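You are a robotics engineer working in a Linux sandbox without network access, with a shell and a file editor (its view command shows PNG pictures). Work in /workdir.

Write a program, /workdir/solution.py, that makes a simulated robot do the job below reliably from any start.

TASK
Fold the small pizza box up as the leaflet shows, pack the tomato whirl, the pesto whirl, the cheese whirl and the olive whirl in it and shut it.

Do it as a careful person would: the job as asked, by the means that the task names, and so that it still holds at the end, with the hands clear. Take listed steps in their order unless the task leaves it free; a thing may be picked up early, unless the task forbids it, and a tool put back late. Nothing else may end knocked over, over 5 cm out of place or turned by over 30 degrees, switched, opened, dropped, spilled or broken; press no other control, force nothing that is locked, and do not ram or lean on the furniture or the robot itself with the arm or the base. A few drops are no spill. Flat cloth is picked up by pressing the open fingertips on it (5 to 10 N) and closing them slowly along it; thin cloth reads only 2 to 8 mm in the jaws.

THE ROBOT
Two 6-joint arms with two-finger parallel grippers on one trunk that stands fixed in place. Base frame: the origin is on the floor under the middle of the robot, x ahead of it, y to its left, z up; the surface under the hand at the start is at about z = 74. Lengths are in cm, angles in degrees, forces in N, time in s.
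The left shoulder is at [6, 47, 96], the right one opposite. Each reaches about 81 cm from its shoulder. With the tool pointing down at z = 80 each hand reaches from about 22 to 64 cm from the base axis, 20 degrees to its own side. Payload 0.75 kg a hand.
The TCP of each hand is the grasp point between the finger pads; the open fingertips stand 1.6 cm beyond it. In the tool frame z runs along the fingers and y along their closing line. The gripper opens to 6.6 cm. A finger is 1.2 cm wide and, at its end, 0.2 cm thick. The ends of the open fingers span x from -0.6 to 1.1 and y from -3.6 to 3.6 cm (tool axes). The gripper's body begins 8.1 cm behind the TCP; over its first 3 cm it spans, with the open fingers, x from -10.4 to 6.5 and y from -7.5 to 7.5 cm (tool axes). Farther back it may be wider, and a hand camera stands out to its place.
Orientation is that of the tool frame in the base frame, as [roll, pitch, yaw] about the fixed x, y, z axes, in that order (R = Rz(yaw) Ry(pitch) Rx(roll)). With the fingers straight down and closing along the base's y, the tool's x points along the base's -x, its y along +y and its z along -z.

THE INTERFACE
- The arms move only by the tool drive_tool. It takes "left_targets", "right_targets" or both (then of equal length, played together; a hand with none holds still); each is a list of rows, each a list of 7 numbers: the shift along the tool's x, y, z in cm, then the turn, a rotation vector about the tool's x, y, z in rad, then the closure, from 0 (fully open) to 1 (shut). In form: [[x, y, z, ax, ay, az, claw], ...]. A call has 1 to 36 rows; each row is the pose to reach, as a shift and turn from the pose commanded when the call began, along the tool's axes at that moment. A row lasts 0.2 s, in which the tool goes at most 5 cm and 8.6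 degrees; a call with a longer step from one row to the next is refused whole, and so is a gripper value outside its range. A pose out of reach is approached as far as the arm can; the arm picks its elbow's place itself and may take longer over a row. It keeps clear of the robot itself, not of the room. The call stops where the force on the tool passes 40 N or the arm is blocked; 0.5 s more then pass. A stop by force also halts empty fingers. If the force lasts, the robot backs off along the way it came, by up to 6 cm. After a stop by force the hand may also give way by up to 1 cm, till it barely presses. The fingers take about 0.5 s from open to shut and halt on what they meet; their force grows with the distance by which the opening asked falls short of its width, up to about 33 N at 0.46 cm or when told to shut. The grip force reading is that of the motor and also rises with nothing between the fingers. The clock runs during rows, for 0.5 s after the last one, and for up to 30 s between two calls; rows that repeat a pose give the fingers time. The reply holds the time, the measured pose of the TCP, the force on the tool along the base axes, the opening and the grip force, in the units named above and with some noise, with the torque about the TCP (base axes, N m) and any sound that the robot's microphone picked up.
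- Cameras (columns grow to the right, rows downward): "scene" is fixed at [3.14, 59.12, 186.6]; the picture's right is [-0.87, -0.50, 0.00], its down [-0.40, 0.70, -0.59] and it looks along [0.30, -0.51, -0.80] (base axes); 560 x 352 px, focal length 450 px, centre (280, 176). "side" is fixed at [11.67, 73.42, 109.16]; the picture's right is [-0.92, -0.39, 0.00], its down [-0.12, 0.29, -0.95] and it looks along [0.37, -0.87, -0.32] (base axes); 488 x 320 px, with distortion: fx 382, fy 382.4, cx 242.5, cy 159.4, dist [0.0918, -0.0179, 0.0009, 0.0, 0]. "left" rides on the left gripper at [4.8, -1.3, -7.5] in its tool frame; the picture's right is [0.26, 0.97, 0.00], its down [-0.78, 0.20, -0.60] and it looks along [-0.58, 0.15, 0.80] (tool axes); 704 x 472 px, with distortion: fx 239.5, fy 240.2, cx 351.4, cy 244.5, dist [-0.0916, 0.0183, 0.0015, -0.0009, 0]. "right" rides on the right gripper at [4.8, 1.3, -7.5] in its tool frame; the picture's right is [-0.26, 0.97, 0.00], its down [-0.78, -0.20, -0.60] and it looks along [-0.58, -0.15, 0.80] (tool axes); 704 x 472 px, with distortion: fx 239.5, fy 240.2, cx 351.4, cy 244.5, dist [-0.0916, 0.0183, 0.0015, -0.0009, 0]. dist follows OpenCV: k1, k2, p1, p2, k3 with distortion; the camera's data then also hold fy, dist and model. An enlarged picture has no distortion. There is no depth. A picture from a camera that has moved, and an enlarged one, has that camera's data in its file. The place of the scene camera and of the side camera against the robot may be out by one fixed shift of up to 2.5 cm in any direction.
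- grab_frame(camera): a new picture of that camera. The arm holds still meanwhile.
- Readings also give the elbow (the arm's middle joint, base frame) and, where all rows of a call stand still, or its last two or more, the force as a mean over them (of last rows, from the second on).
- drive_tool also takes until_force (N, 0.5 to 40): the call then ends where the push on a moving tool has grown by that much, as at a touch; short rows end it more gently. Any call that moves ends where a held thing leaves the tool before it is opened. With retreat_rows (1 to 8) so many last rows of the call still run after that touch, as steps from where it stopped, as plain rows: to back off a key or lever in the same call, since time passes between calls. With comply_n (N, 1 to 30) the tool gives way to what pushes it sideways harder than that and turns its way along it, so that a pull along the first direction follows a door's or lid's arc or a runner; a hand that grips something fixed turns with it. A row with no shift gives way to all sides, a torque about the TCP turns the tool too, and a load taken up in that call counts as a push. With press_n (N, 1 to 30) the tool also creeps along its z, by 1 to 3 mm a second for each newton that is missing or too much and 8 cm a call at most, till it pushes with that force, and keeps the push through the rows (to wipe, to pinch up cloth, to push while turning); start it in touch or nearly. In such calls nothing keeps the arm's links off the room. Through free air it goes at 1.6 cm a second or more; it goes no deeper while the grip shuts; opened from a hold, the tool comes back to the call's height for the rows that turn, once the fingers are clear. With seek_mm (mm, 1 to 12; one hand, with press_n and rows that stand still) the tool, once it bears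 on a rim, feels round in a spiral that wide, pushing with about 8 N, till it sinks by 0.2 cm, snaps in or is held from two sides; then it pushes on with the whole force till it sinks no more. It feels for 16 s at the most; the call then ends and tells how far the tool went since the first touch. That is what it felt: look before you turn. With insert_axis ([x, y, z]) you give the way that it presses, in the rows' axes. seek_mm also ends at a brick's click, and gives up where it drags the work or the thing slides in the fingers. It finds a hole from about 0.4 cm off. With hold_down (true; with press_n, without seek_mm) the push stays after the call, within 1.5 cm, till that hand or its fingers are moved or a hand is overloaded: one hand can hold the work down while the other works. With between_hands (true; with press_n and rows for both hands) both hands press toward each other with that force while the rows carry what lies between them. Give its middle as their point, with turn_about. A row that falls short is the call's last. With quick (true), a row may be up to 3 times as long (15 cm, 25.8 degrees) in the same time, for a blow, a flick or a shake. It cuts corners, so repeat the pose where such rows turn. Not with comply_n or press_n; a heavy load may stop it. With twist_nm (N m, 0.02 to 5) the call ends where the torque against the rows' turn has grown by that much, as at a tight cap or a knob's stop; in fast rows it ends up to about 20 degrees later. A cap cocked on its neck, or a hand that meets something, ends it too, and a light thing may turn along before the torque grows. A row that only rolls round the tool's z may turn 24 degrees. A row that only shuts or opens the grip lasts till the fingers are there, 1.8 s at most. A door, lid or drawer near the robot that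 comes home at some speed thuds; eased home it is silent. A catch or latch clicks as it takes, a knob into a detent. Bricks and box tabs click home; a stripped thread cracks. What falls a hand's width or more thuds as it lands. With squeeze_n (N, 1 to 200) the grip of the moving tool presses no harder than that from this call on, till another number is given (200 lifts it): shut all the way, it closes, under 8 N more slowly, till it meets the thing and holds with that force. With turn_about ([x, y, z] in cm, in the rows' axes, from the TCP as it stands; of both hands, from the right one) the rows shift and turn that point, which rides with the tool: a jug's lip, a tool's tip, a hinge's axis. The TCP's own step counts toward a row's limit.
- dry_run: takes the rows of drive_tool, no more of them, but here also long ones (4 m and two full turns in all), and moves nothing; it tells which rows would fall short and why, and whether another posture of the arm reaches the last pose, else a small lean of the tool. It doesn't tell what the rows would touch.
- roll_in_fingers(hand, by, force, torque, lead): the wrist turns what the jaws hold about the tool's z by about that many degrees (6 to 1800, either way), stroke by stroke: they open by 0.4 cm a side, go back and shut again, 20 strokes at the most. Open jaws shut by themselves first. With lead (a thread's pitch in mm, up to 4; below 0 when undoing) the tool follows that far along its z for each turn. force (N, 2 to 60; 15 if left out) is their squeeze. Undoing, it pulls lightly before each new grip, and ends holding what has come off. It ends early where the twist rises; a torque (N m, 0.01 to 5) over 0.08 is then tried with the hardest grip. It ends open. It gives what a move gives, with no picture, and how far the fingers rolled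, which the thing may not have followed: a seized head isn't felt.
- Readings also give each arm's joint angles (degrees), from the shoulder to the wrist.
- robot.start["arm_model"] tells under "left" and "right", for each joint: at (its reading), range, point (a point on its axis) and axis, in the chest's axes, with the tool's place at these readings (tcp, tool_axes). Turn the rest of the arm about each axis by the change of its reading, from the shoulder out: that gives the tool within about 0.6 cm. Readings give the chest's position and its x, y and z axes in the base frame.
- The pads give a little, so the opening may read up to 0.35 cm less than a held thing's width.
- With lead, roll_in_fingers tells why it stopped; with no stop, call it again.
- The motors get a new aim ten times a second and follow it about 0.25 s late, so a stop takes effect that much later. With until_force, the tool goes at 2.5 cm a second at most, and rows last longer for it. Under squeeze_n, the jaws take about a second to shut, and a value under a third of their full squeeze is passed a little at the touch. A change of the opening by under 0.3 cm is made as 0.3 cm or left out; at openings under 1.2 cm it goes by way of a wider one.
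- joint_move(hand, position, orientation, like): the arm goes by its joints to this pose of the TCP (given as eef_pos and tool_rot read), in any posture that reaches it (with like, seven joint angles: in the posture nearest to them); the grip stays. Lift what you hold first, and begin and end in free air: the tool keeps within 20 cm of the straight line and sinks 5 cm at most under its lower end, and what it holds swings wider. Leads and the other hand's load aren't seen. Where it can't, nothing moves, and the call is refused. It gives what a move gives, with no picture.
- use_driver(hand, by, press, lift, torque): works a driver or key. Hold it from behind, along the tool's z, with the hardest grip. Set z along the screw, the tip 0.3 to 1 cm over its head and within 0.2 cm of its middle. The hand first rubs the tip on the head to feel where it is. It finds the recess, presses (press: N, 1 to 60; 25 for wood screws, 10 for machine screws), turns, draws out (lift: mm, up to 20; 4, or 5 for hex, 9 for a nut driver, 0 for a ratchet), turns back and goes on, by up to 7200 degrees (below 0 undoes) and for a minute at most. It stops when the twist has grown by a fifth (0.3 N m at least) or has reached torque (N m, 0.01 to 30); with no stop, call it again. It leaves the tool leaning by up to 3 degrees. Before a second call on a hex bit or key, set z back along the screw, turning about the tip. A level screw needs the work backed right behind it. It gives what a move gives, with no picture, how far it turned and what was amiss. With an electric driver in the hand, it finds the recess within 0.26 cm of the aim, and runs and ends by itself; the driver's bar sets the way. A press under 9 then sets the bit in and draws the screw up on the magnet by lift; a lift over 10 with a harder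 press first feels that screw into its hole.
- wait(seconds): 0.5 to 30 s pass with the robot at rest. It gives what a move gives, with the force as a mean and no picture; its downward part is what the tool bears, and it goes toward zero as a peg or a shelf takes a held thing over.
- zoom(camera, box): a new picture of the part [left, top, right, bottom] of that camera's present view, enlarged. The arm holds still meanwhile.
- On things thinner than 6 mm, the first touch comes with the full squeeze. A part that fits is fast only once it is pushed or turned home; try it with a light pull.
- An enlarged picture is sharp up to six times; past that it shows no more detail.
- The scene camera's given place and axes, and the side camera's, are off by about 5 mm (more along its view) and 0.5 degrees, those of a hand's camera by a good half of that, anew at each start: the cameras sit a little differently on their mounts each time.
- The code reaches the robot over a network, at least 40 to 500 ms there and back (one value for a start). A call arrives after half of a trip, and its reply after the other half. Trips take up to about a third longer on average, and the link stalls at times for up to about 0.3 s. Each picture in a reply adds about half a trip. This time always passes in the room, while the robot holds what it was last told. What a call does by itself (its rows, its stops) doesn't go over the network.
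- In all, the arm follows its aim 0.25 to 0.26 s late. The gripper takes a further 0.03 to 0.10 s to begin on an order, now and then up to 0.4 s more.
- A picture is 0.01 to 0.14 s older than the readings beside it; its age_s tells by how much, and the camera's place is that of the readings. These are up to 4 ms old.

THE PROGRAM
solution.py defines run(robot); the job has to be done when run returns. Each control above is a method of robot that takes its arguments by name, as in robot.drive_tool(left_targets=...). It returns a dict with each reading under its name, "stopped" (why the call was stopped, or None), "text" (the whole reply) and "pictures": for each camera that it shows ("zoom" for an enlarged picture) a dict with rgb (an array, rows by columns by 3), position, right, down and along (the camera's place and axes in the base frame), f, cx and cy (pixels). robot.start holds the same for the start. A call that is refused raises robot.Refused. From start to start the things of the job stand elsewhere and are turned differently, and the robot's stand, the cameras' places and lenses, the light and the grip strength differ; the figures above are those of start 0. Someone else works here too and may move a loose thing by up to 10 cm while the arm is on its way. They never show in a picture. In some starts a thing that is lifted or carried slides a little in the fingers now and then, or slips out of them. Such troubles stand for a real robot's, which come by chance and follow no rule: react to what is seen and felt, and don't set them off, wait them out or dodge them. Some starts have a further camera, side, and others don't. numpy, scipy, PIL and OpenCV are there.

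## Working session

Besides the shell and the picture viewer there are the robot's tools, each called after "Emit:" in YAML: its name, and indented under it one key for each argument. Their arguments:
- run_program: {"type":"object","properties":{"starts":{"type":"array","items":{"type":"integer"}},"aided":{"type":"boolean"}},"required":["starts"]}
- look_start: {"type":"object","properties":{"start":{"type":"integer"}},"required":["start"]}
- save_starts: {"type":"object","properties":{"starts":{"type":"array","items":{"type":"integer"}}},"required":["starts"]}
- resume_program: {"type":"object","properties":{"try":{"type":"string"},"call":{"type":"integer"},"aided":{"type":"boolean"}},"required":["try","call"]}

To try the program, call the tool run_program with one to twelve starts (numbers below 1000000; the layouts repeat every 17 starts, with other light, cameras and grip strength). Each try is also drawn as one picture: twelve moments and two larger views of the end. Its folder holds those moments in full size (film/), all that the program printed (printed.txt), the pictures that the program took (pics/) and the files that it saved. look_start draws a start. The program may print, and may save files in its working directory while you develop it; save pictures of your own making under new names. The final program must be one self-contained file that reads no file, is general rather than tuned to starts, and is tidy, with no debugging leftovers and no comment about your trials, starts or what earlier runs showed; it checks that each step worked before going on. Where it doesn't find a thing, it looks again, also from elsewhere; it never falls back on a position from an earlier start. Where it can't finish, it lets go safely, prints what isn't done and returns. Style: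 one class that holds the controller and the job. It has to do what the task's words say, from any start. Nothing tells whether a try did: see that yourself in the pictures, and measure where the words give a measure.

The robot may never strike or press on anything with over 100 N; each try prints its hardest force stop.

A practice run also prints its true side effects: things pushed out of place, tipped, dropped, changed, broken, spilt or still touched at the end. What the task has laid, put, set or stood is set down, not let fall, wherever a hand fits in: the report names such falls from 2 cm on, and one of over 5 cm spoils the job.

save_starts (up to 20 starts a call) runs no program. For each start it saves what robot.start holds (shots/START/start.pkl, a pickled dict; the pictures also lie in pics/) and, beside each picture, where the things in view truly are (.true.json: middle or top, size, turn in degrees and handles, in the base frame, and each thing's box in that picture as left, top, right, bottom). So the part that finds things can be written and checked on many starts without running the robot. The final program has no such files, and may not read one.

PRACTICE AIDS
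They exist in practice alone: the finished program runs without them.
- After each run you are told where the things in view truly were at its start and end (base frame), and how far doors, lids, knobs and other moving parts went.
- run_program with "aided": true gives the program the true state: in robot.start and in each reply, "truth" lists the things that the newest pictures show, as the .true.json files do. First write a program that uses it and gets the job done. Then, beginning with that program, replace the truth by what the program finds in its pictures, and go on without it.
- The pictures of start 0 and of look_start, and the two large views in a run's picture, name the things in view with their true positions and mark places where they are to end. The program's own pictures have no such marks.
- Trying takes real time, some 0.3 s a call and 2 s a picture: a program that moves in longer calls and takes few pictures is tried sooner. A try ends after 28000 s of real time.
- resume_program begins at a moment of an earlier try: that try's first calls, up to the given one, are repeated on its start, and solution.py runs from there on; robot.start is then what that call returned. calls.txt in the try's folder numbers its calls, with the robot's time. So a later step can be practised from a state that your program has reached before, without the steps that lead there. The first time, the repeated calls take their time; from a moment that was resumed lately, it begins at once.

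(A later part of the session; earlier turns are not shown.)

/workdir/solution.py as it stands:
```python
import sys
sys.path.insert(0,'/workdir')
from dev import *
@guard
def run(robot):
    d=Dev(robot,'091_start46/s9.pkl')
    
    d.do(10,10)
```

```bash
cd /workdir && cat runs/098_start46/log.txt | cut -c1-260 | head -120; cat p5_pack.py
```

```text
   659 travel r at 0.1,33.2,18.0 e 0.1,-0.0,-0.2 w4.7/4.7 g0 F-3,-1,-7 | rw=90 rbe=92 fl=60 ba=32 rs=89 lw=93 lbe=94 rfe=90 fr=90 ls=89 to=84 lfe=90 in=95 @=42.4,11.1,198
  660 bring [ 42.2  10.8 197.2] -> [ 38.   7. 180.]
 662 look l ok 31/75  box 42.1,10.7,197 e(-0.3,-0.4,-1) 
   665 pull l at 0.1,-8.3,2.5 e 0.1,-0.1,0.0 w3.5/3.5 g0 F3,-2,4 | 
   666 pull l at 0.1,-8.4,2.4 e 0.1,-0.2,-0.1 w0.9/0.0 g12 F-0,0,4 | 
   667 pull l at 0.0,-8.3,2.7 e 0.0,-0.1,0.2 w0.9/0.0 g12 F-5,5,3 | @=38.4,7.3,181 tilt1
   668 pull l at -0.1,-8.1,12.2 e -0.1,0.2,0.2 w6.6/6.6 g0 F-0,1,-7 | ba=30 @=38.4,7.3,181
 670 look l ok 32/88  box 38.0,7.0,180 e(-0.4,-0.3,-1) 
 674 look r ok 59/123  box 38.0,7.0,180 e(-0.4,-0.3,-1) 
 674 whirls 
 677 whirls tom 1.12 [-0.9 -0.2] | che 1.06 [-1.  -0.4] | pes 1.00 [-1. -0.] | oli 0.95 [-1.2 -0.3]
 680 whirls tom 1.06 [-1.1 -0.1] | che 0.92 [-1.1 -0.4] | pes 0.85 [-1.1  0.2] | oli 0.72 [-1.5  0.1]
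 684 whirls tom 0.98 [-1.2 -0.1] | che 0.76 [-1.2 -0.4] | oli 0.60 [-1.4 -0. ]
   687 pick r at -1.4,37.5,0.8 e 0.1,0.1,-0.2 w6.5/6.6 g0 F3,0,4 | 
   688 pick r at -1.3,37.5,0.7 e 0.2,0.1,-0.3 w4.8/0.0 g5 F-0,-1,3 | 
   689 pick r at -1.5,37.3,5.3 e -0.0,-0.1,0.1 w4.8/0.0 g4 F-3,-2,-8 | 
   691 put r at -4.2,2.2,7.5 e -0.2,-0.3,0.0 w4.8/0.0 g5 F14,22,-4 | 
   692 put r at 2.2,2.5,7.1 e -0.1,-0.0,-0.4 w4.8/0.0 g4 F12,24,-3 | 
 693 look r ok 52/110  box 38.1,7.0,180 e(-0.3,-0.3,-1) 
   696 set_down r at 2.2,2.5,0.9 e -0.1,0.0,-0.0 w4.8/0.0 g4 F3,4,4 | 
   697 set_down r at 2.5,2.5,11.7 e 0.2,0.0,-0.2 w6.4/6.6 g0 F-3,-3,-7 | @=38.3,7.3,181
 699 look r ok 64/125  box 38.0,7.0,180 e(-0.3,-0.3,-1) 
 699 whirls tom 0.87 [-0.4 -0.5]
 702 whirls che 1.07 [-1.  -0.5] | pes 1.03 [-1.  -0.1] | oli 0.94 [-1.2 -0.4]
 704 whirls pes 0.99 [-1.2 -0.5] | che 0.75 [-1.2 -1. ] | oli 0.65 [-2.4 -0.9]
 706 whirls oli 0.60 [-1.3 -0.7]
 710 look r ok 63/124  box 38.1,7.0,180 e(-0.2,-0.3,-1) 
 710 whirls tom 0.89 [-0.4 -0.4]
 713 whirls pes 1.07 [-0.8 -0.4] | che 1.06 [-1.  -0.5] | oli 0.94 [-1.1 -0.5]
 716 whirls pes 1.02 [-0.8 -0.8] | che 0.88 [-1.  -0.8]
 720 whirls pes 0.88 [-0.8 -1. ] | che 0.61 [-1.2 -0.7]
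   722 pick r at -0.3,37.2,1.3 e 0.2,-0.0,0.3 w6.5/6.6 g3 F-4,-4,18 | 
   723 pick r at -0.3,37.0,1.3 e 0.1,-0.2,0.3 w4.9/0.0 g4 F-2,-3,18 | 
   724 pick r at -0.4,37.2,5.2 e 0.0,0.0,-0.0 w4.9/0.0 g2 F-3,-1,-8 | 
   726 put r at -3.8,2.4,7.2 e 0.2,-0.1,-0.3 w4.9/0.0 g3 F12,20,-4 | 
   727 put r at -3.7,2.5,7.1 e 0.2,-0.0,-0.4 w4.9/0.0 g2 F12,20,-5 | 
 728 look r ok 29/71  box 38.2,7.0,180 e(-0.1,-0.3,-1) 
   731 set_down r at -3.9,2.5,1.1 e -0.0,0.0,0.2 w4.9/0.0 g2 F-6,-9,5 | lbe=83
   732 set_down r at -4.0,2.5,11.8 e -0.1,0.0,-0.1 w6.4/6.6 g0 F0,1,-7 | @=38.6,6.9,181
 734 look r ok 63/130  box 38.3,6.7,180 e(-0.3,-0.2,-1) lbe=92/83
 734 whirls tom 0.87 [-0.5 -0.3] | pes 0.76 [-0.6 -0.4]
 737 whirls che 1.08 [-0.9 -0.3] | oli 0.95 [-1.  -0.2]
 740 whirls che 1.04 [-0.9 -0.5] | oli 0.79 [-1.  -0.1]
 744 whirls che 0.90 [-1.  -0.6] | oli 0.70 [-1.2 -0. ]
   748 pick r at -10.2,37.4,0.8 e 0.1,0.0,-0.2 w6.4/6.6 g0 F-9,-3,6 | 
   749 pick r at -10.4,37.4,0.9 e -0.1,0.0,-0.1 w5.0/0.0 g4 F-6,-2,5 | 
   750 pick r at -10.3,37.4,5.2 e 0.1,0.1,-0.0 w5.0/0.0 g4 F-4,-1,-7 | 
   751 put r at -3.9,-4.2,7.8 e 0.1,-0.5,0.3 w5.0/0.0 g4 F14,26,-4 | 
   752 put r at 2.5,-3.8,7.2 e 0.2,-0.1,-0.3 w5.0/0.0 g4 F10,25,-4 | 
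 753 look r ok 19/80 [19, -7] box 38.4,6.6,181 e(-0.2,-0.3,-0) lbe=92/83
   756 set_down r at 2.0,-3.7,1.3 e -0.3,0.0,0.4 w5.0/0.0 g4 F-5,-14,7 | 
   757 set_down r at 2.2,-3.7,11.7 e -0.1,-0.0,-0.2 w6.4/6.6 g0 F3,7,-5 | @=38.1,7.0,182
 759 look r ok 67/138  box 38.0,6.7,181 e(-0.1,-0.3,-1) lbe=92/83
 759 whirls che 0.92 [-0.2 -0.7] | tom 0.83 [-0.5 -0.5] | pes 0.78 [-0.5 -0.6]
 762 whirls oli 0.91 [-1.  -0.6]
 764 whirls oli 0.87 [-1.2 -0.9]
 766 whirls oli 0.72 [-1.  -0.9]
   768 pick r at -10.4,46.3,1.0 e -0.1,0.0,0.0 w6.4/6.6 g0 F-6,-2,5 | 
   769 pick r at -10.6,46.2,1.0 e -0.3,-0.0,0.0 w4.9/0.0 g4 F-5,-0,4 | 
   770 pick r at -10.5,46.1,5.3 e -0.2,-0.2,0.1 w4.9/0.0 g4 F3,1,-7 | 
   771 put r at -4.0,-3.9,6.9 e -0.0,-0.2,-0.6 w4.9/0.0 g4 F15,27,-3 | 
   772 put r at -4.0,-3.8,7.1 e -0.1,-0.1,-0.4 w4.9/0.0 g4 F14,27,-4 | 
 773 look r ok 17/52 [17, -6] box 38.1,6.7,181 e(0.0,-0.3,-1) lbe=92/83
   776 set_down r at -4.1,-3.8,1.5 e -0.2,-0.1,0.6 w4.9/0.0 g3 F-10,-16,5 | 
   777 set_down r at -3.9,-3.6,11.9 e 0.0,0.1,-0.0 w6.4/6.6 g0 F-2,-4,-7 | 
 779 look r ok 64/133  box 38.0,6.7,181 e(-0.1,-0.3,-1) lbe=92/83
 779 whirls che 0.87 [-0.2 -0.5] | tom 0.83 [-0.4 -0.5] | pes 0.80 [-0.5 -0.5] | oli 0.73 [-0.4 -0.6]
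== 10 pack the whirls: ok t=1452 | rw=90 rbe=92 li=-1 fl=60 ba=29 rs=89 lw=93 lbe=83 rfe=90 fr=90 ls=89 to=84 lfe=90 in=96 @=38.1,7.0,182
SAVED s10 at call 779
    # ------------------------------------------------------------------ packing

    def bearing(self, point):
        """The azimuth of a point from the right shoulder."""
        return np.degrees(np.arctan2(*(point - self.arms["right"].points[0])[1::-1]))

    def leaning(self, tip, toward, lean, gap=None):
        """The hand leant toward an azimuth, with level jaws and its camera underneath."""
        return self.goal(tip, self.pointing(toward, lean, toward), gap)

    def lean_for(self, tip, toward):
        """The smallest lean at which the right hand reaches a point with room to spare."""
        for lean in range(0, 55, 5):
            wrist = tip - HAND * self.pointing(toward, lean, toward)[:, 2]
            if np.linalg.norm(wrist - self.arms["right"].points[1]) < REACH - 1:
                break
        return lean

    def clearance(self, goal):
        """How far the gripper's body stays from the box in a pose; below zero where they might meet."""
        card = (self.outline() - goal.tip) @ goal.frame + TIP
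        return np.maximum(BODY.min(0) - 20 * UP - card, card - BODY.max(0)).max(1).min()

    def finger_room(self, goal, others):
        """How far the open fingers stay from the walls and from other whirls when they come down to a pose."""
        card = self.outline()
        card, room = card[card[:, 2] > self.state[PLACE][2] + 1.5], []
        for side in (1, -1):
            for back in (0, 2, 4, 6):
                finger = goal.tip + goal.frame @ [0, side * (3.45 + 0.2 * back), -back]
                apart = np.maximum(finger - card, [-99, -99, 0])
                room.append(np.linalg.norm(apart, axis=1).min() - 0.5 - 0.3 * back)
                room += [np.linalg.norm((finger - whirl.top)[:2]) - WHIRL_RADIUS - 0.5 for whirl in others if not back]
        return min(room)

    def is_packed(self, whirl):
        return np.abs(self.in_box(whirl.top)[:2]).max() < 7

    def off_places(self, whirls):
        """The distance of each whirl from each place in the box."""
        return np.linalg.norm(np.reshape([self.in_box(whirl.top)[:2] for whirl in whirls], (-1, 1, 2)) - PLACES, axis=2)

    def loose_whirls(self, count):
        """Look from one place after another till this many whirls are seen outside the box."""
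        found = []
        for x, y in ([] if self.loose is None else [self.loose.mean(0)[:2] - [3, 0]]) + [(40, -34), (50, -20), (46, -6), (32, -22)]:
            seen = self.whirls(self.overlook("right", x, y), (x + 4, y), 26)
            found += [whirl for whirl in seen if not self.is_packed(whirl)
                      and all(np.linalg.norm(whirl.top - other.top) > 4.5 for other in found)]
            if len(found) >= count:
                break
        if not found:
            raise Stuck("no whirl is to be seen")
        return sorted(found, key=lambda whirl: -whirl.score)[:count]

    def find_whirls(self):
        self.loose = np.array([whirl.top for whirl in self.loose_whirls(len(PLACES))])

    def packed_whirls(self):
        """Look into the box from above."""
        self.travel("right", self.leaning(self.spot(2, 2, 15), self.yaw + ENTRY, 15, OPEN), 2)
        view = self.take("right")
        if not self.locate(view):
            raise Stuck("the box isn't where it was expected")
        packed = [whirl for whirl in self.whirls(view, self.spot(0, 0), 10) if self.is_packed(whirl)]
        if self.dropped and packed:
            self.find_raised(packed, view, self.way(4, -7))
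        return packed

    def carry(self, *goals, **options):
        held = self.move("right", *goals, carrying=True, **options) and self.opening("right") > 4.2
        self.dropped |= not held
        return held

    def pick(self, top, toward, lean, depth):
        """Take up the whirl that was seen here. False if it isn't in the jaws afterwards."""
        near = False
        for _ in range(6):
            self.travel("right", self.leaning(top + (1.3 if near else 6) * UP, toward, lean, OPEN), 0.4)
            view = self.take("right")
            whirl = min(self.whirls(view, top, 12, top[2] if near else None), key=lambda seen: np.linalg.norm(seen.top - top), default=None)
            if whirl is None or np.linalg.norm((whirl.top - top)[:2]) > 4:
                return False
            if self.dropped and not near:
                jaws = self.pose("right")[1][:, 1]
                self.find_raised([whirl], view, 6 * jaws * np.sign(jaws @ self.way(0, self.in_box(top)[1] - 18)))
            off, top = np.linalg.norm(whirl.top - top), whirl.top
            if near and off < 1:
                break
            near = off < 1.5
        else:
            return False
        grip = self.leaning(top - depth * UP, toward, lean)
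        self.missed.append(toward)
        self.settle("right", self.leaning(top + 1.2 * UP, toward, lean))
        self.go("right", grip, step=0.8)
        self.go("right", self.goal(gap=0), hold=7, squeeze_n=4)
        ring = np.array([self.rot(UP, angle) @ [WHIRL_RADIUS + 0.4, 0, 0] for angle in range(0, 360, 30)])
        self.arms["right"].held = np.vstack([ring + (depth + 0.3) * UP, ring + (depth - 2.5) * UP]) @ grip.frame + TIP
        return 4.4 < self.opening("right") < 5.7 and self.carry(self.goal(grip.tip + 4.2 * UP))

    def set_down(self, goal):
        """Lower the whirl in the jaws to this pose, let go and rise."""
        self.carry(self.goal(goal.tip + 1.6 * UP, goal.frame), goal, step=0.8, hold=1)
        self.arms["right"].gap = self.opening("right")
        self.go("right", self.goal(gap=6.1, rest=3), self.goal(goal.tip + 2.6 * UP), self.goal(goal.tip + 11 * UP, gap=OPEN),
                step=1.5)

    def put(self, place, lean, depth):
        """Carry the whirl in the jaws low round the lid, and set it down at a place in the box."""
        def at(x, y, height):
            return self.leaning(self.spot(x, y, height + GRIP - depth), self.yaw + ENTRY, lean)

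        tip, frame = self.pose("right")
        (x, y, z), wide = self.in_box(tip), -16 - 7 * np.sin(np.radians(lean))
        corners = [(x, 39), (wide, 39)] if y > 8 and x > -9 else [(wide, y)] if y > 8 else []
        path = [self.goal(tip, frame), *[self.goal(self.spot(*corner, z), frame) for corner in corners[:1]],
                *[at(*corner, z) for corner in corners]]
        path += [at(wide, 4, z), at(wide, 4, 7.5), at(-4, place[1], 7.5)] if corners else [at(x, y, 7.5)]
        self.disturb(0.5, 1.5)
        if not self.carry(*path):
            return
        for _ in range(3):
            above = at(*place, 7.5)
            if not self.carry(above):
                return
            if not self.locate(self.take("right")):
                if self.carry(*path[::-1]):
                    self.set_down(self.goal(tip - 4.2 * UP, frame))
                raise Stuck("the box isn't where it was expected")
            if np.linalg.norm(at(*place, 7.5).tip - above.tip) < 1.5:
                break
        self.settle("right", at(*place, 6.5))
        self.set_down(at(*place, 0.9))
        self.disturb(0.3, 1)

    def fetch(self, top, others, place):
        """Move a whirl to a place in the box, with the hand at the same lean at both ends."""
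        def merit(turn, lean):
            grip = self.leaning(top - depth * UP, turn, lean)
            room = min(self.clearance(grip), 2.5) + 3 * min(self.finger_room(grip, others), 0.8)
            tried = sum(abs(self.wrap(2 * (turn - missed))) < 50 for missed in self.missed)
            return room - abs(self.wrap(turn - entry)) / 90 - lean / 20 - 0.7 * tried

        entry, radial = self.yaw + ENTRY, self.bearing(top)
        depth = SHALLOW_GRIP if len(self.missed) % 3 else GRIP
        least = max(self.lean_for(self.spot(*place, 6.5), entry), self.lean_for(top + 3 * UP, radial))
        ways = [(turn, lean) for turn in radial + np.arange(-90, 91, 15) for lean in range(least, max(least, 25) + 6, 5)
                if self.lean_for(top + 3 * UP, turn) <= lean]
        turn, lean = max(ways, key=lambda way: merit(*way))
        try:
            if self.pick(top, turn, lean, depth):
                self.missed.clear()
                self.put(place, lean, depth)
        finally:
            self.arms["right"].held = None

    def astray(self, packed):
        """A whirl in the box that lies on another one or takes up two places, if there is any."""
        off, raised = self.off_places(packed), [whirl for whirl in packed if whirl.raised]
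        if not raised and len(packed) < (off < 5).any(0).sum():
            return packed[off.min(1).argmax()]
        return max(raised, key=lambda whirl: whirl.top[2], default=None)

    def pack(self):
        """Pack the tomato, the pesto, the cheese and the olive whirl, told apart by their colours."""
        order = [lambda whirl: -whirl.red, lambda whirl: whirl.red + 0.4 * whirl.light] + 2 * [lambda whirl: -whirl.light]
        for _ in range(14):
            self.arrange((35, 6), right=[self.leaning(self.spot(*place, 6.5), self.yaw + ENTRY, lean)
                                         for place, lean in zip(PLACES, (25, 25, 25, 35))])
            packed = self.packed_whirls()
            whirl, loose = self.astray(packed), []
            if whirl is None:
                if len(packed) >= len(PLACES):
                    return
                loose = self.loose_whirls(len(PLACES) - len(packed))
                whirl = min(loose, key=order[len(packed)])
            room = self.off_places([other for other in packed if other is not whirl or other.raised]).min(0, initial=5)
            self.fetch(whirl.top, [other for other in packed + loose if other is not whirl], PLACES[room.argmax()])
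        raise Stuck("the whirls aren't all in the box")

    # ------------------------------------------------------------------ the job

    def steps_of_job(self):
        """Each step: what it does, how, and the creases and shapes that are in doubt if it goes wrong."""
        def both(part):
            return [f"{side} {part}" for side in SIDES]

        return [("find the blank and the whirls", self.find_things, [], ()),
                ("fold up the sides", self.fold_sides, both("side"), ()),
                ("fold in the front ears", lambda: self.fold_ears("front"), both("front ear"), ()),
                ("raise the front wall", self.stand_front, [], SHAPES[:5]),
                ("fold in the back ears", lambda: self.fold_ears("back"), both("back ear"), ()),
                ("roll the front wall in", self.roll_front, both("side") + both("back ear"), SHAPES[3:]),
                ("square the back ears", self.square_ears, both("back ear"), ()),
                ("fold the wings", self.fold_wings, both("wing"), ()),
                ("fold the flap", self.fold_flap, ["flap"], ()),
                ("raise the back wall", self.stand_back, ["back"] + both("wing"), ()),
                ("pack the whirls", self.pack, [], ()),
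                ("shut the lid", self.shut, [], LIDS)]

    def withdraw(self):
        """Let go with both hands and take them away from the box."""
        for hand in HANDS:
            with suppress(Stuck, self.robot.Refused):
                self.back_off(hand)
        for hand in HANDS:
            with suppress(Stuck, self.robot.Refused):
                self.park(hand)

    def attempt(self, name, step, creases, shapes):
        """Do a step; after trouble let go, find the box again and go on from what is seen."""
        for retry in range(6):
            try:
                if retry:
                    for crease in creases:
                        self.expect(crease, self.angle(crease), 20)
                    self.disturb(2, 6, 2)
                    self.find_box(48, shapes)
                step()
                return True
            except (Stuck, self.robot.Refused) as trouble:
                print(f"Trying to {name}: {trouble}.")
                self.withdraw()
        return False

    def run(self):
        steps = self.steps_of_job()
        while steps and self.attempt(*steps[0]):
            steps.pop(0)
        self.withdraw()
        print("Not done: " + "; ".join(step[0] for step in steps) + "." if steps else "The box is packed and shut.")
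```

```bash
cd /workdir && ./go 3 3 097_start134/s2; cat solution.py; grep -n "def curl_strip" -A75 p4_job.py
```

```text
call 218
import sys
sys.path.insert(0,'/workdir')
from dev import *
@guard
def run(robot):
    d=Dev(robot,'097_start134/s2.pkl')
    
    d.do(3,3)
377:    def curl_strip(self, press):
378-        """Lift the flat strip's edge off the table with a fingertip that bears hard on it. False if it jams."""
379-        self.settle("left", self.outer_tip(-11.7, 1.2, -6))
380-        free = self.move("left", self.outer_tip(-11.7, 0, -6, push=(0, press + 1), rest=1),
381-                         self.outer_tip(-10.85, 0, -6, push=(14, press), rest=1), step=0.4)
382-        goals = []
383-        for angle in np.radians(np.linspace(5, 46, 7)):
384-            slant = max(angle - 0.25, 0)
385-            goals.append(self.outer_tip(-5.5 - 5.35 * np.cos(angle), 5.35 * np.sin(angle), -6,
386-                                        push=(15 * np.cos(slant), 15 * np.sin(slant))))
387-        if free:
388-            self.move("left", *goals, step=0.7)
389-        self.go("left", self.outer_tip(-11.7, 4.5, -6), self.outer_tip(-11.7, 8, -6))
390-        return free
391-
392-    def raise_strip(self):
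393-        """Take the strip's raised edge up on the outer finger's pad."""
394-        inside, height = self.on_strip(5)
395-        low = max(height - 1.5, 0.35 * height)
396-        self.settle("left", self.outer_tip(inside - 1.2, height + 1, -10))
397-        path = [(inside - 1.2, low), (inside + 0.7, low), (-9.7, 1.6), (-9.2, 2.8), (-8.1, 4.9), (-6.4, 6.8), (-4.2, 8.2),
398-                (-1.8, 8.9), (0.5, 8.9)]
399-        self.move("left", *[self.outer_tip(*point, -10) for point in path], step=0.6)
400-        self.go("left", self.outer_tip(-4, 9.5, -10), self.outer_tip(-8, 10, -10), self.outer_tip(-9, 14, -10))
401-
402-    def push_front(self):
403-        """Push the front wall upright once, so that it stays half raised."""
404-        def behind_wall(angle, clear=0.0):
405-            sine, cosine = np.sin(np.radians(angle)), np.cos(np.radians(angle))
406-            return self.outer_tip(-4 * cosine - CARD / 2 * sine - clear, 4 * sine, -25)
407-
408-        first = self.angle("front")
409-        self.settle("left", self.outer_tip(*(self.on_strip(5) + [-2, 1]), -25))
410-        self.go("left", behind_wall(first, 2.5), step=1.5)
411-        self.move("left", *[behind_wall(angle) for angle in np.linspace(first, 92, 5)], step=0.6, hold=2)
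412-        self.go("left", behind_wall(60), behind_wall(45, 1), self.outer_tip(-7, 12, -25), step=1.5)
413-
414-    def stand_front(self):
415-        """Work the strip up off the table in stages while the right hand holds the base down."""
416-        poses = [self.outer_tip(-11.7, 0, -6), self.outer_tip(0.5, 8.9, -10), self.outer_tip(0, 4, -25)]
417-        self.arrange((38, 16), left=poses, right=[self.pinning("right", 4.5)])
418-        self.look_at_strip(SHAPES)
419-        self.pin("right", 4.5)
420-        curled, press = False, 4
421-        for _ in range(12):
422-            if self.angle("front") > 30:
423-                return self.lift("right")
424-            if self.angle("front") > 17:
425-                self.push_front()
426-            elif curled or self.on_strip(5)[1] > 1:
427-                self.raise_strip()
428-                curled = False
429-            else:
430-                curled = self.curl_strip(press)
431-                press += 1 if curled else -3
432-            self.disturb(0.3, 1, 2)
433-            self.look_at_strip(SHAPES[:5])
434-        raise Stuck("the front wall doesn't come up")
435-
436-    def on_back_ears(self, height, gap, press=0.0):
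437-        """The right hand leant far over, with the flanks of its fingers across both back ears."""
438-        frame = self.pointing(self.yaw - 90, 60, self.yaw - 90)
439-        along = 8.33 + 4.3 * np.cos(np.radians(np.clip(self.angle("left back ear", "right back ear") / 2, 70, 92)))
440-        return self.goal(self.spot(0, along, height) - frame @ [1.7, 0, -5.3], frame, gap, -press * UP)
441-
442-    def hold_sides(self):
443-        """Keep both side walls upright, and the box in its place, by pressing the back ears down."""
444-        self.hover("right", lambda: self.on_back_ears(13, OPEN))
445-        self.settle("right", self.on_back_ears(7.2, OPEN))
446-        for height, gap, press in ((5.8, OPEN, 2), (5.7, OPEN, 10), (5.4, 5.6, 13), (5.1, 4.7, 15), (4.9, 4.0, 15)):
447-            if not self.move("right", self.on_back_ears(height, gap, press), step=0.4, hold=2):
448-                self.go("right", self.goal(push=-11 * UP), hold=2)
449-                break
450-        for side in SIDES:
451-            self.expect(f"{side} side", 90, 3)
452-            self.expect(f"{side} front ear", self.angle(f"{side} front ear") + 5, 5)
```

Emit:
resume_program:
  try: "097_start134"
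  call: 218
  aided: true

```text
start 134: the program ran to its end; ended at 519 s after 42 calls; force stops 3, the hardest at 43 N; side effects: none; picture: runs/099_start134/film.png
truly, at the start (base frame, cm): small pizza box middle [31.0, 19.3, 74.1], turned -108.0 degrees; tomato whirl middle [56.8, -17.4, 75.5], turned -50.0 degrees; small pizza box inside top [31.1, 19.2, 74.3], turned -108.0 degrees; pesto whirl middle [62.4, -23.9, 75.5], turned 20.0 degrees; cheese whirl middle [63.4, -11.8, 75.5], turned 90.0 degrees; olive whirl middle [68.9, -18.4, 75.5], turned 160.0 degrees; small pizza box right side middle [27.7, 9.1, 74.1], turned to -0.0 degrees (shut 90.0, open 0.0); small pizza box right back ear middle [38.3, 5.7, 74.1], turned to 0.0 degrees (shut 90.0, open 0.0); small pizza box back wall middle [41.7, 15.8, 74.1], turned to -0.0 degrees (shut 90.0, open 0.0); small pizza box right front ear middle [17.0, 12.6, 74.1], turned to -0.0 degrees (shut 90.0, open 0.0); small pizza box front wall middle [20.3, 22.7, 74.1], turned to -0.0 degrees (shut 90.0, open 0.0); small pizza box right lid wing middle [49.2, 3.2, 74.1], turned to 0.0 degrees (shut 90.0, open 0.0); small pizza box left side middle [34.3, 29.5, 74.1], turned to -0.0 degrees (shut 90.0, open 0.0); small pizza box left back ear middle [44.9, 26.0, 74.1], turned to 0.0 degrees (shut 90.0, open 0.0); small pizza box lid middle [51.9, 12.6, 74.1], turned to 0.0 degrees (shut 90.0, open 0.0); small pizza box wall top middle [17.5, 23.6, 74.1], turned to -0.0 degrees (shut 90.0, open 0.0)
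truly, at the end (base frame, cm): small pizza box middle [36.5, 14.7, 74.1], turned -179.0 degrees; tomato whirl middle [57.6, -19.0, 75.5], turned -52.0 degrees; small pizza box inside top [36.5, 14.5, 74.3], turned -179.0 degrees; pesto whirl middle [62.9, -25.7, 75.5], turned 19.0 degrees; cheese whirl middle [64.2, -13.7, 75.5], turned 89.0 degrees; olive whirl middle [69.6, -20.3, 75.5], turned 159.0 degrees; small pizza box inner wall middle [36.3, 29.4, 79.7], turned to 14.7 degrees (shut 90.0, open 0.0); small pizza box wall top middle [36.4, 27.7, 77.4], turned to 4.3 degrees (shut 90.0, open 0.0); small pizza box back wall middle [36.6, 3.5, 74.2], turned to 0.0 degrees (shut 90.0, open 0.0); small pizza box front wall middle [36.4, 25.4, 75.7], turned to 36.2 degrees (shut 90.0, open 0.0); small pizza box left front ear middle [42.4, 23.5, 77.4], turned to 81.8 degrees (shut 90.0, open 0.0); small pizza box left back ear middle [45.4, 3.6, 76.6], turned to 0.4 degrees (shut 90.0, open 0.0); small pizza box right front ear middle [30.4, 23.4, 77.3], turned to 81.2 degrees (shut 90.0, open 0.0); small pizza box right back ear middle [27.9, 3.4, 76.6], turned to 0.4 degrees (shut 90.0, open 0.0); small pizza box left side middle [45.3, 14.8, 76.6], turned to 75.3 degrees (shut 90.0, open 0.0); small pizza box right side middle [27.7, 14.6, 76.6], turned to 75.9 degrees (shut 90.0, open 0.0)
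truly, parts that move: small pizza box right side turns from 90 (shut) to 0 (open) degrees: -0 at the start, -0 to 141 on the way, 75.9 at the end; small pizza box right back ear turns from 90 (shut) to 0 (open) degrees: 0 at the start, -12.4 to 0.5 on the way, 0.4 at the end; small pizza box back wall turns from 90 (shut) to 0 (open) degrees: -0 at the start, -0.6 to 0.2 on the way, 0 at the end; small pizza box right front ear turns from 90 (shut) to 0 (open) degrees: -0 at the start, -12.5 to 149.5 on the way, 81.2 at the end; small pizza box front wall turns from 90 (shut) to 0 (open) degrees: -0 at the start, -0 to 78.7 on the way, 36.2 at the end; small pizza box right lid wing turns from 90 (shut) to 0 (open) degrees: 0 at the start, 0 to 0.3 on the way, 0.3 at the end; small pizza box left side turns from 90 (shut) to 0 (open) degrees: -0 at the start, -0 to 139.9 on the way, 75.3 at the end; small pizza box left back ear turns from 90 (shut) to 0 (open) degrees: 0 at the start, -10.7 to 0.5 on the way, 0.4 at the end
```

```bash
cd /workdir && cat runs/099_start134/log.txt | cut -c1-230 | head -80; grep -n "def outer_tip" -B1 -A22 p4_job.py
```

```text
   219 settle r at 9.0,46.2,24.1 e -0.0,-0.1,0.0 w6.6/6.6 g0 F10,7,2 | rs=77 rfe=81 ls=76 lfe=82 @=40.7,18.4,181
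  219 bring [ 40.5  18.4 180.7] -> [ 37.  15. 180.]
 221 look l ok 85/160  box 40.6,18.4,181 e(-0.1,-0.0,-0) 
   225 pull l at 8.9,-2.0,2.5 e -0.0,-0.0,-0.0 w3.5/3.5 g0 F4,-4,5 | 
   226 pull l at 8.8,-2.1,2.3 e -0.1,-0.1,-0.2 w0.2/0.0 g8 F5,-5,9 | rs=88 @=40.2,18.5,181
   227 pull l at 8.8,-1.9,2.4 e -0.1,0.1,-0.1 w0.2/0.0 g11 F-6,10,2 | @=36.5,14.9,181 tilt1
   228 pull l at 8.8,-1.9,12.2 e -0.1,0.1,0.2 w6.6/6.6 g0 F-1,2,-8 | rs=78 @=36.5,14.9,181
 230 look l ok 82/157  box 36.4,14.8,181 e(-0.1,-0.1,-0) 
 232 look l ok 64/128 [64, 60, 56, 46, 31, 22, 16, 33] box 36.5,14.7,181 e(-0.0,-0.2,-0) fr=0/1 to=-0/0 in=-0/0
 234 look r ok 68/147  box 36.5,14.8,181 e(0.0,-0.1,-0) 
   236 pin r at -0.0,4.4,0.6 e -0.0,-0.1,0.3 w6.6/6.6 g0 F11,18,16 | 
   239 settle l at -0.0,-17.1,1.5 e -0.0,0.0,-0.0 w6.6/6.6 g0 F10,-5,-7 | @=36.4,14.8,181
   !! 240 ['stopped in row 7 (left hand): the force on the tool passed its limit at 40 N (the readings are from after the ']
   241 recover r at 0.0,4.5,0.6 e 0.0,0.1,-0.1 w6.6/6.6 g0 F-4,-4,15 | 
   241 curl_strip l STOP at 0.1,-17.2,0.5 e 0.0,-0.0,-0.0 w6.6/6.6 g0 F4,-3,4 | 
   242 curl_strip l at -0.1,-17.2,8.4 e -0.1,-0.1,0.1 w6.6/6.6 g0 F-3,1,-8 | 
 244 look l ok 52/102 [52, 50, 47, 36, 20] box 36.5,14.6,181 e(0.1,-0.2,-0) fr=0/1 to=0/-0 in=-0/0
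   248 curl_strip l at -0.2,-16.0,0.6 e -0.2,0.2,0.3 w6.6/6.6 g0 F-11,17,5 | @=36.4,14.7,181
   249 curl_strip l at -0.1,-14.1,4.4 e -0.1,0.5,0.2 w6.6/6.6 g0 F-4,9,-4 | to=17 in=35 @=36.4,14.6,181
   250 curl_strip l at -0.2,-17.0,8.4 e -0.2,0.1,0.1 w6.6/6.6 g0 F-3,1,-9 | to=3 in=14
 252 look l ok 54/100 [50, 54, 53, 41, 23] box 36.5,14.4,181 e(0.1,-0.2,-0) fr=0/-0 to=1/3 in=15/14
   256 raise_strip l at -0.1,-5.0,9.6 e -0.1,-0.1,0.1 w6.6/6.6 g1 F-10,9,2 | rs=76 rfe=86 fr=79 to=12 lfe=86 in=27
   257 raise_strip l at -0.1,-14.4,14.8 e -0.1,-0.0,0.2 w6.6/6.6 g0 F-2,-0,-8 | rfe=81 fr=36 to=4 lfe=82 in=15
 259 look l ok 50/106 [23, 23, 47, 49, 50] box 36.4,14.5,181 e(0.0,-0.1,0) fr=37/36 to=2/4 in=15/15
   260 stand_front r at -0.3,4.5,10.3 e -0.2,0.1,-0.3 w6.6/6.6 g0 F-2,-2,-7 | @=36.5,14.7,181
== 3 raise the front wall: ok t=519 | rs=76 rfe=81 fr=36 ls=75 to=4 lfe=82 in=15 @=36.5,14.7,181
SAVED s3 at call 260
354-
355:    def outer_tip(self, inside, height, roll, width=OPEN, push=(0, 0), rest=0):
356-        """The left hand astride the front crease, placed by its outer fingertip, which pushes inward and down."""
357-        goal = self.jaws(self.job("left", "front", (0, -8.65), 1), inside + width * np.cos(np.radians(roll)), roll, width,
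358-                         height - width * np.sin(np.radians(roll)), rest=rest)
359-        goal.finger, goal.push = width / 2, self.way(0, push[0], -push[1])
360-        return goal
361-
362-    def astride(self, inner, outer, press=0.0, rest=0):
363-        """The left hand with its two fingertips at these places, each given as (inside the front crease, height)."""
364-        inward, up = np.subtract(inner, outer)
365-        goal = self.outer_tip(*outer, -np.degrees(np.arctan2(up, inward)), np.hypot(inward, up), (0, press), rest)
366-        goal.finger = 0
367-        return goal
368-
369-    def on_strip(self, reach, *angles):
370-        """A place on the outside of the inner wall, as (inside the front crease, height), at these angles."""
371-        point, turn = self.placed("inner", (0, -14.5 - reach), zip(STRIP, angles))
372-        return self.in_box(point - CARD / 2 * turn[:, 2])[1:] + [8.65, 0]
373-
374-    def look_at_strip(self, shapes):
375-        self.hover("left", lambda: self.outer_tip(-7, 12, -25), shapes)
376-
377-    def curl_strip(self, press):
```

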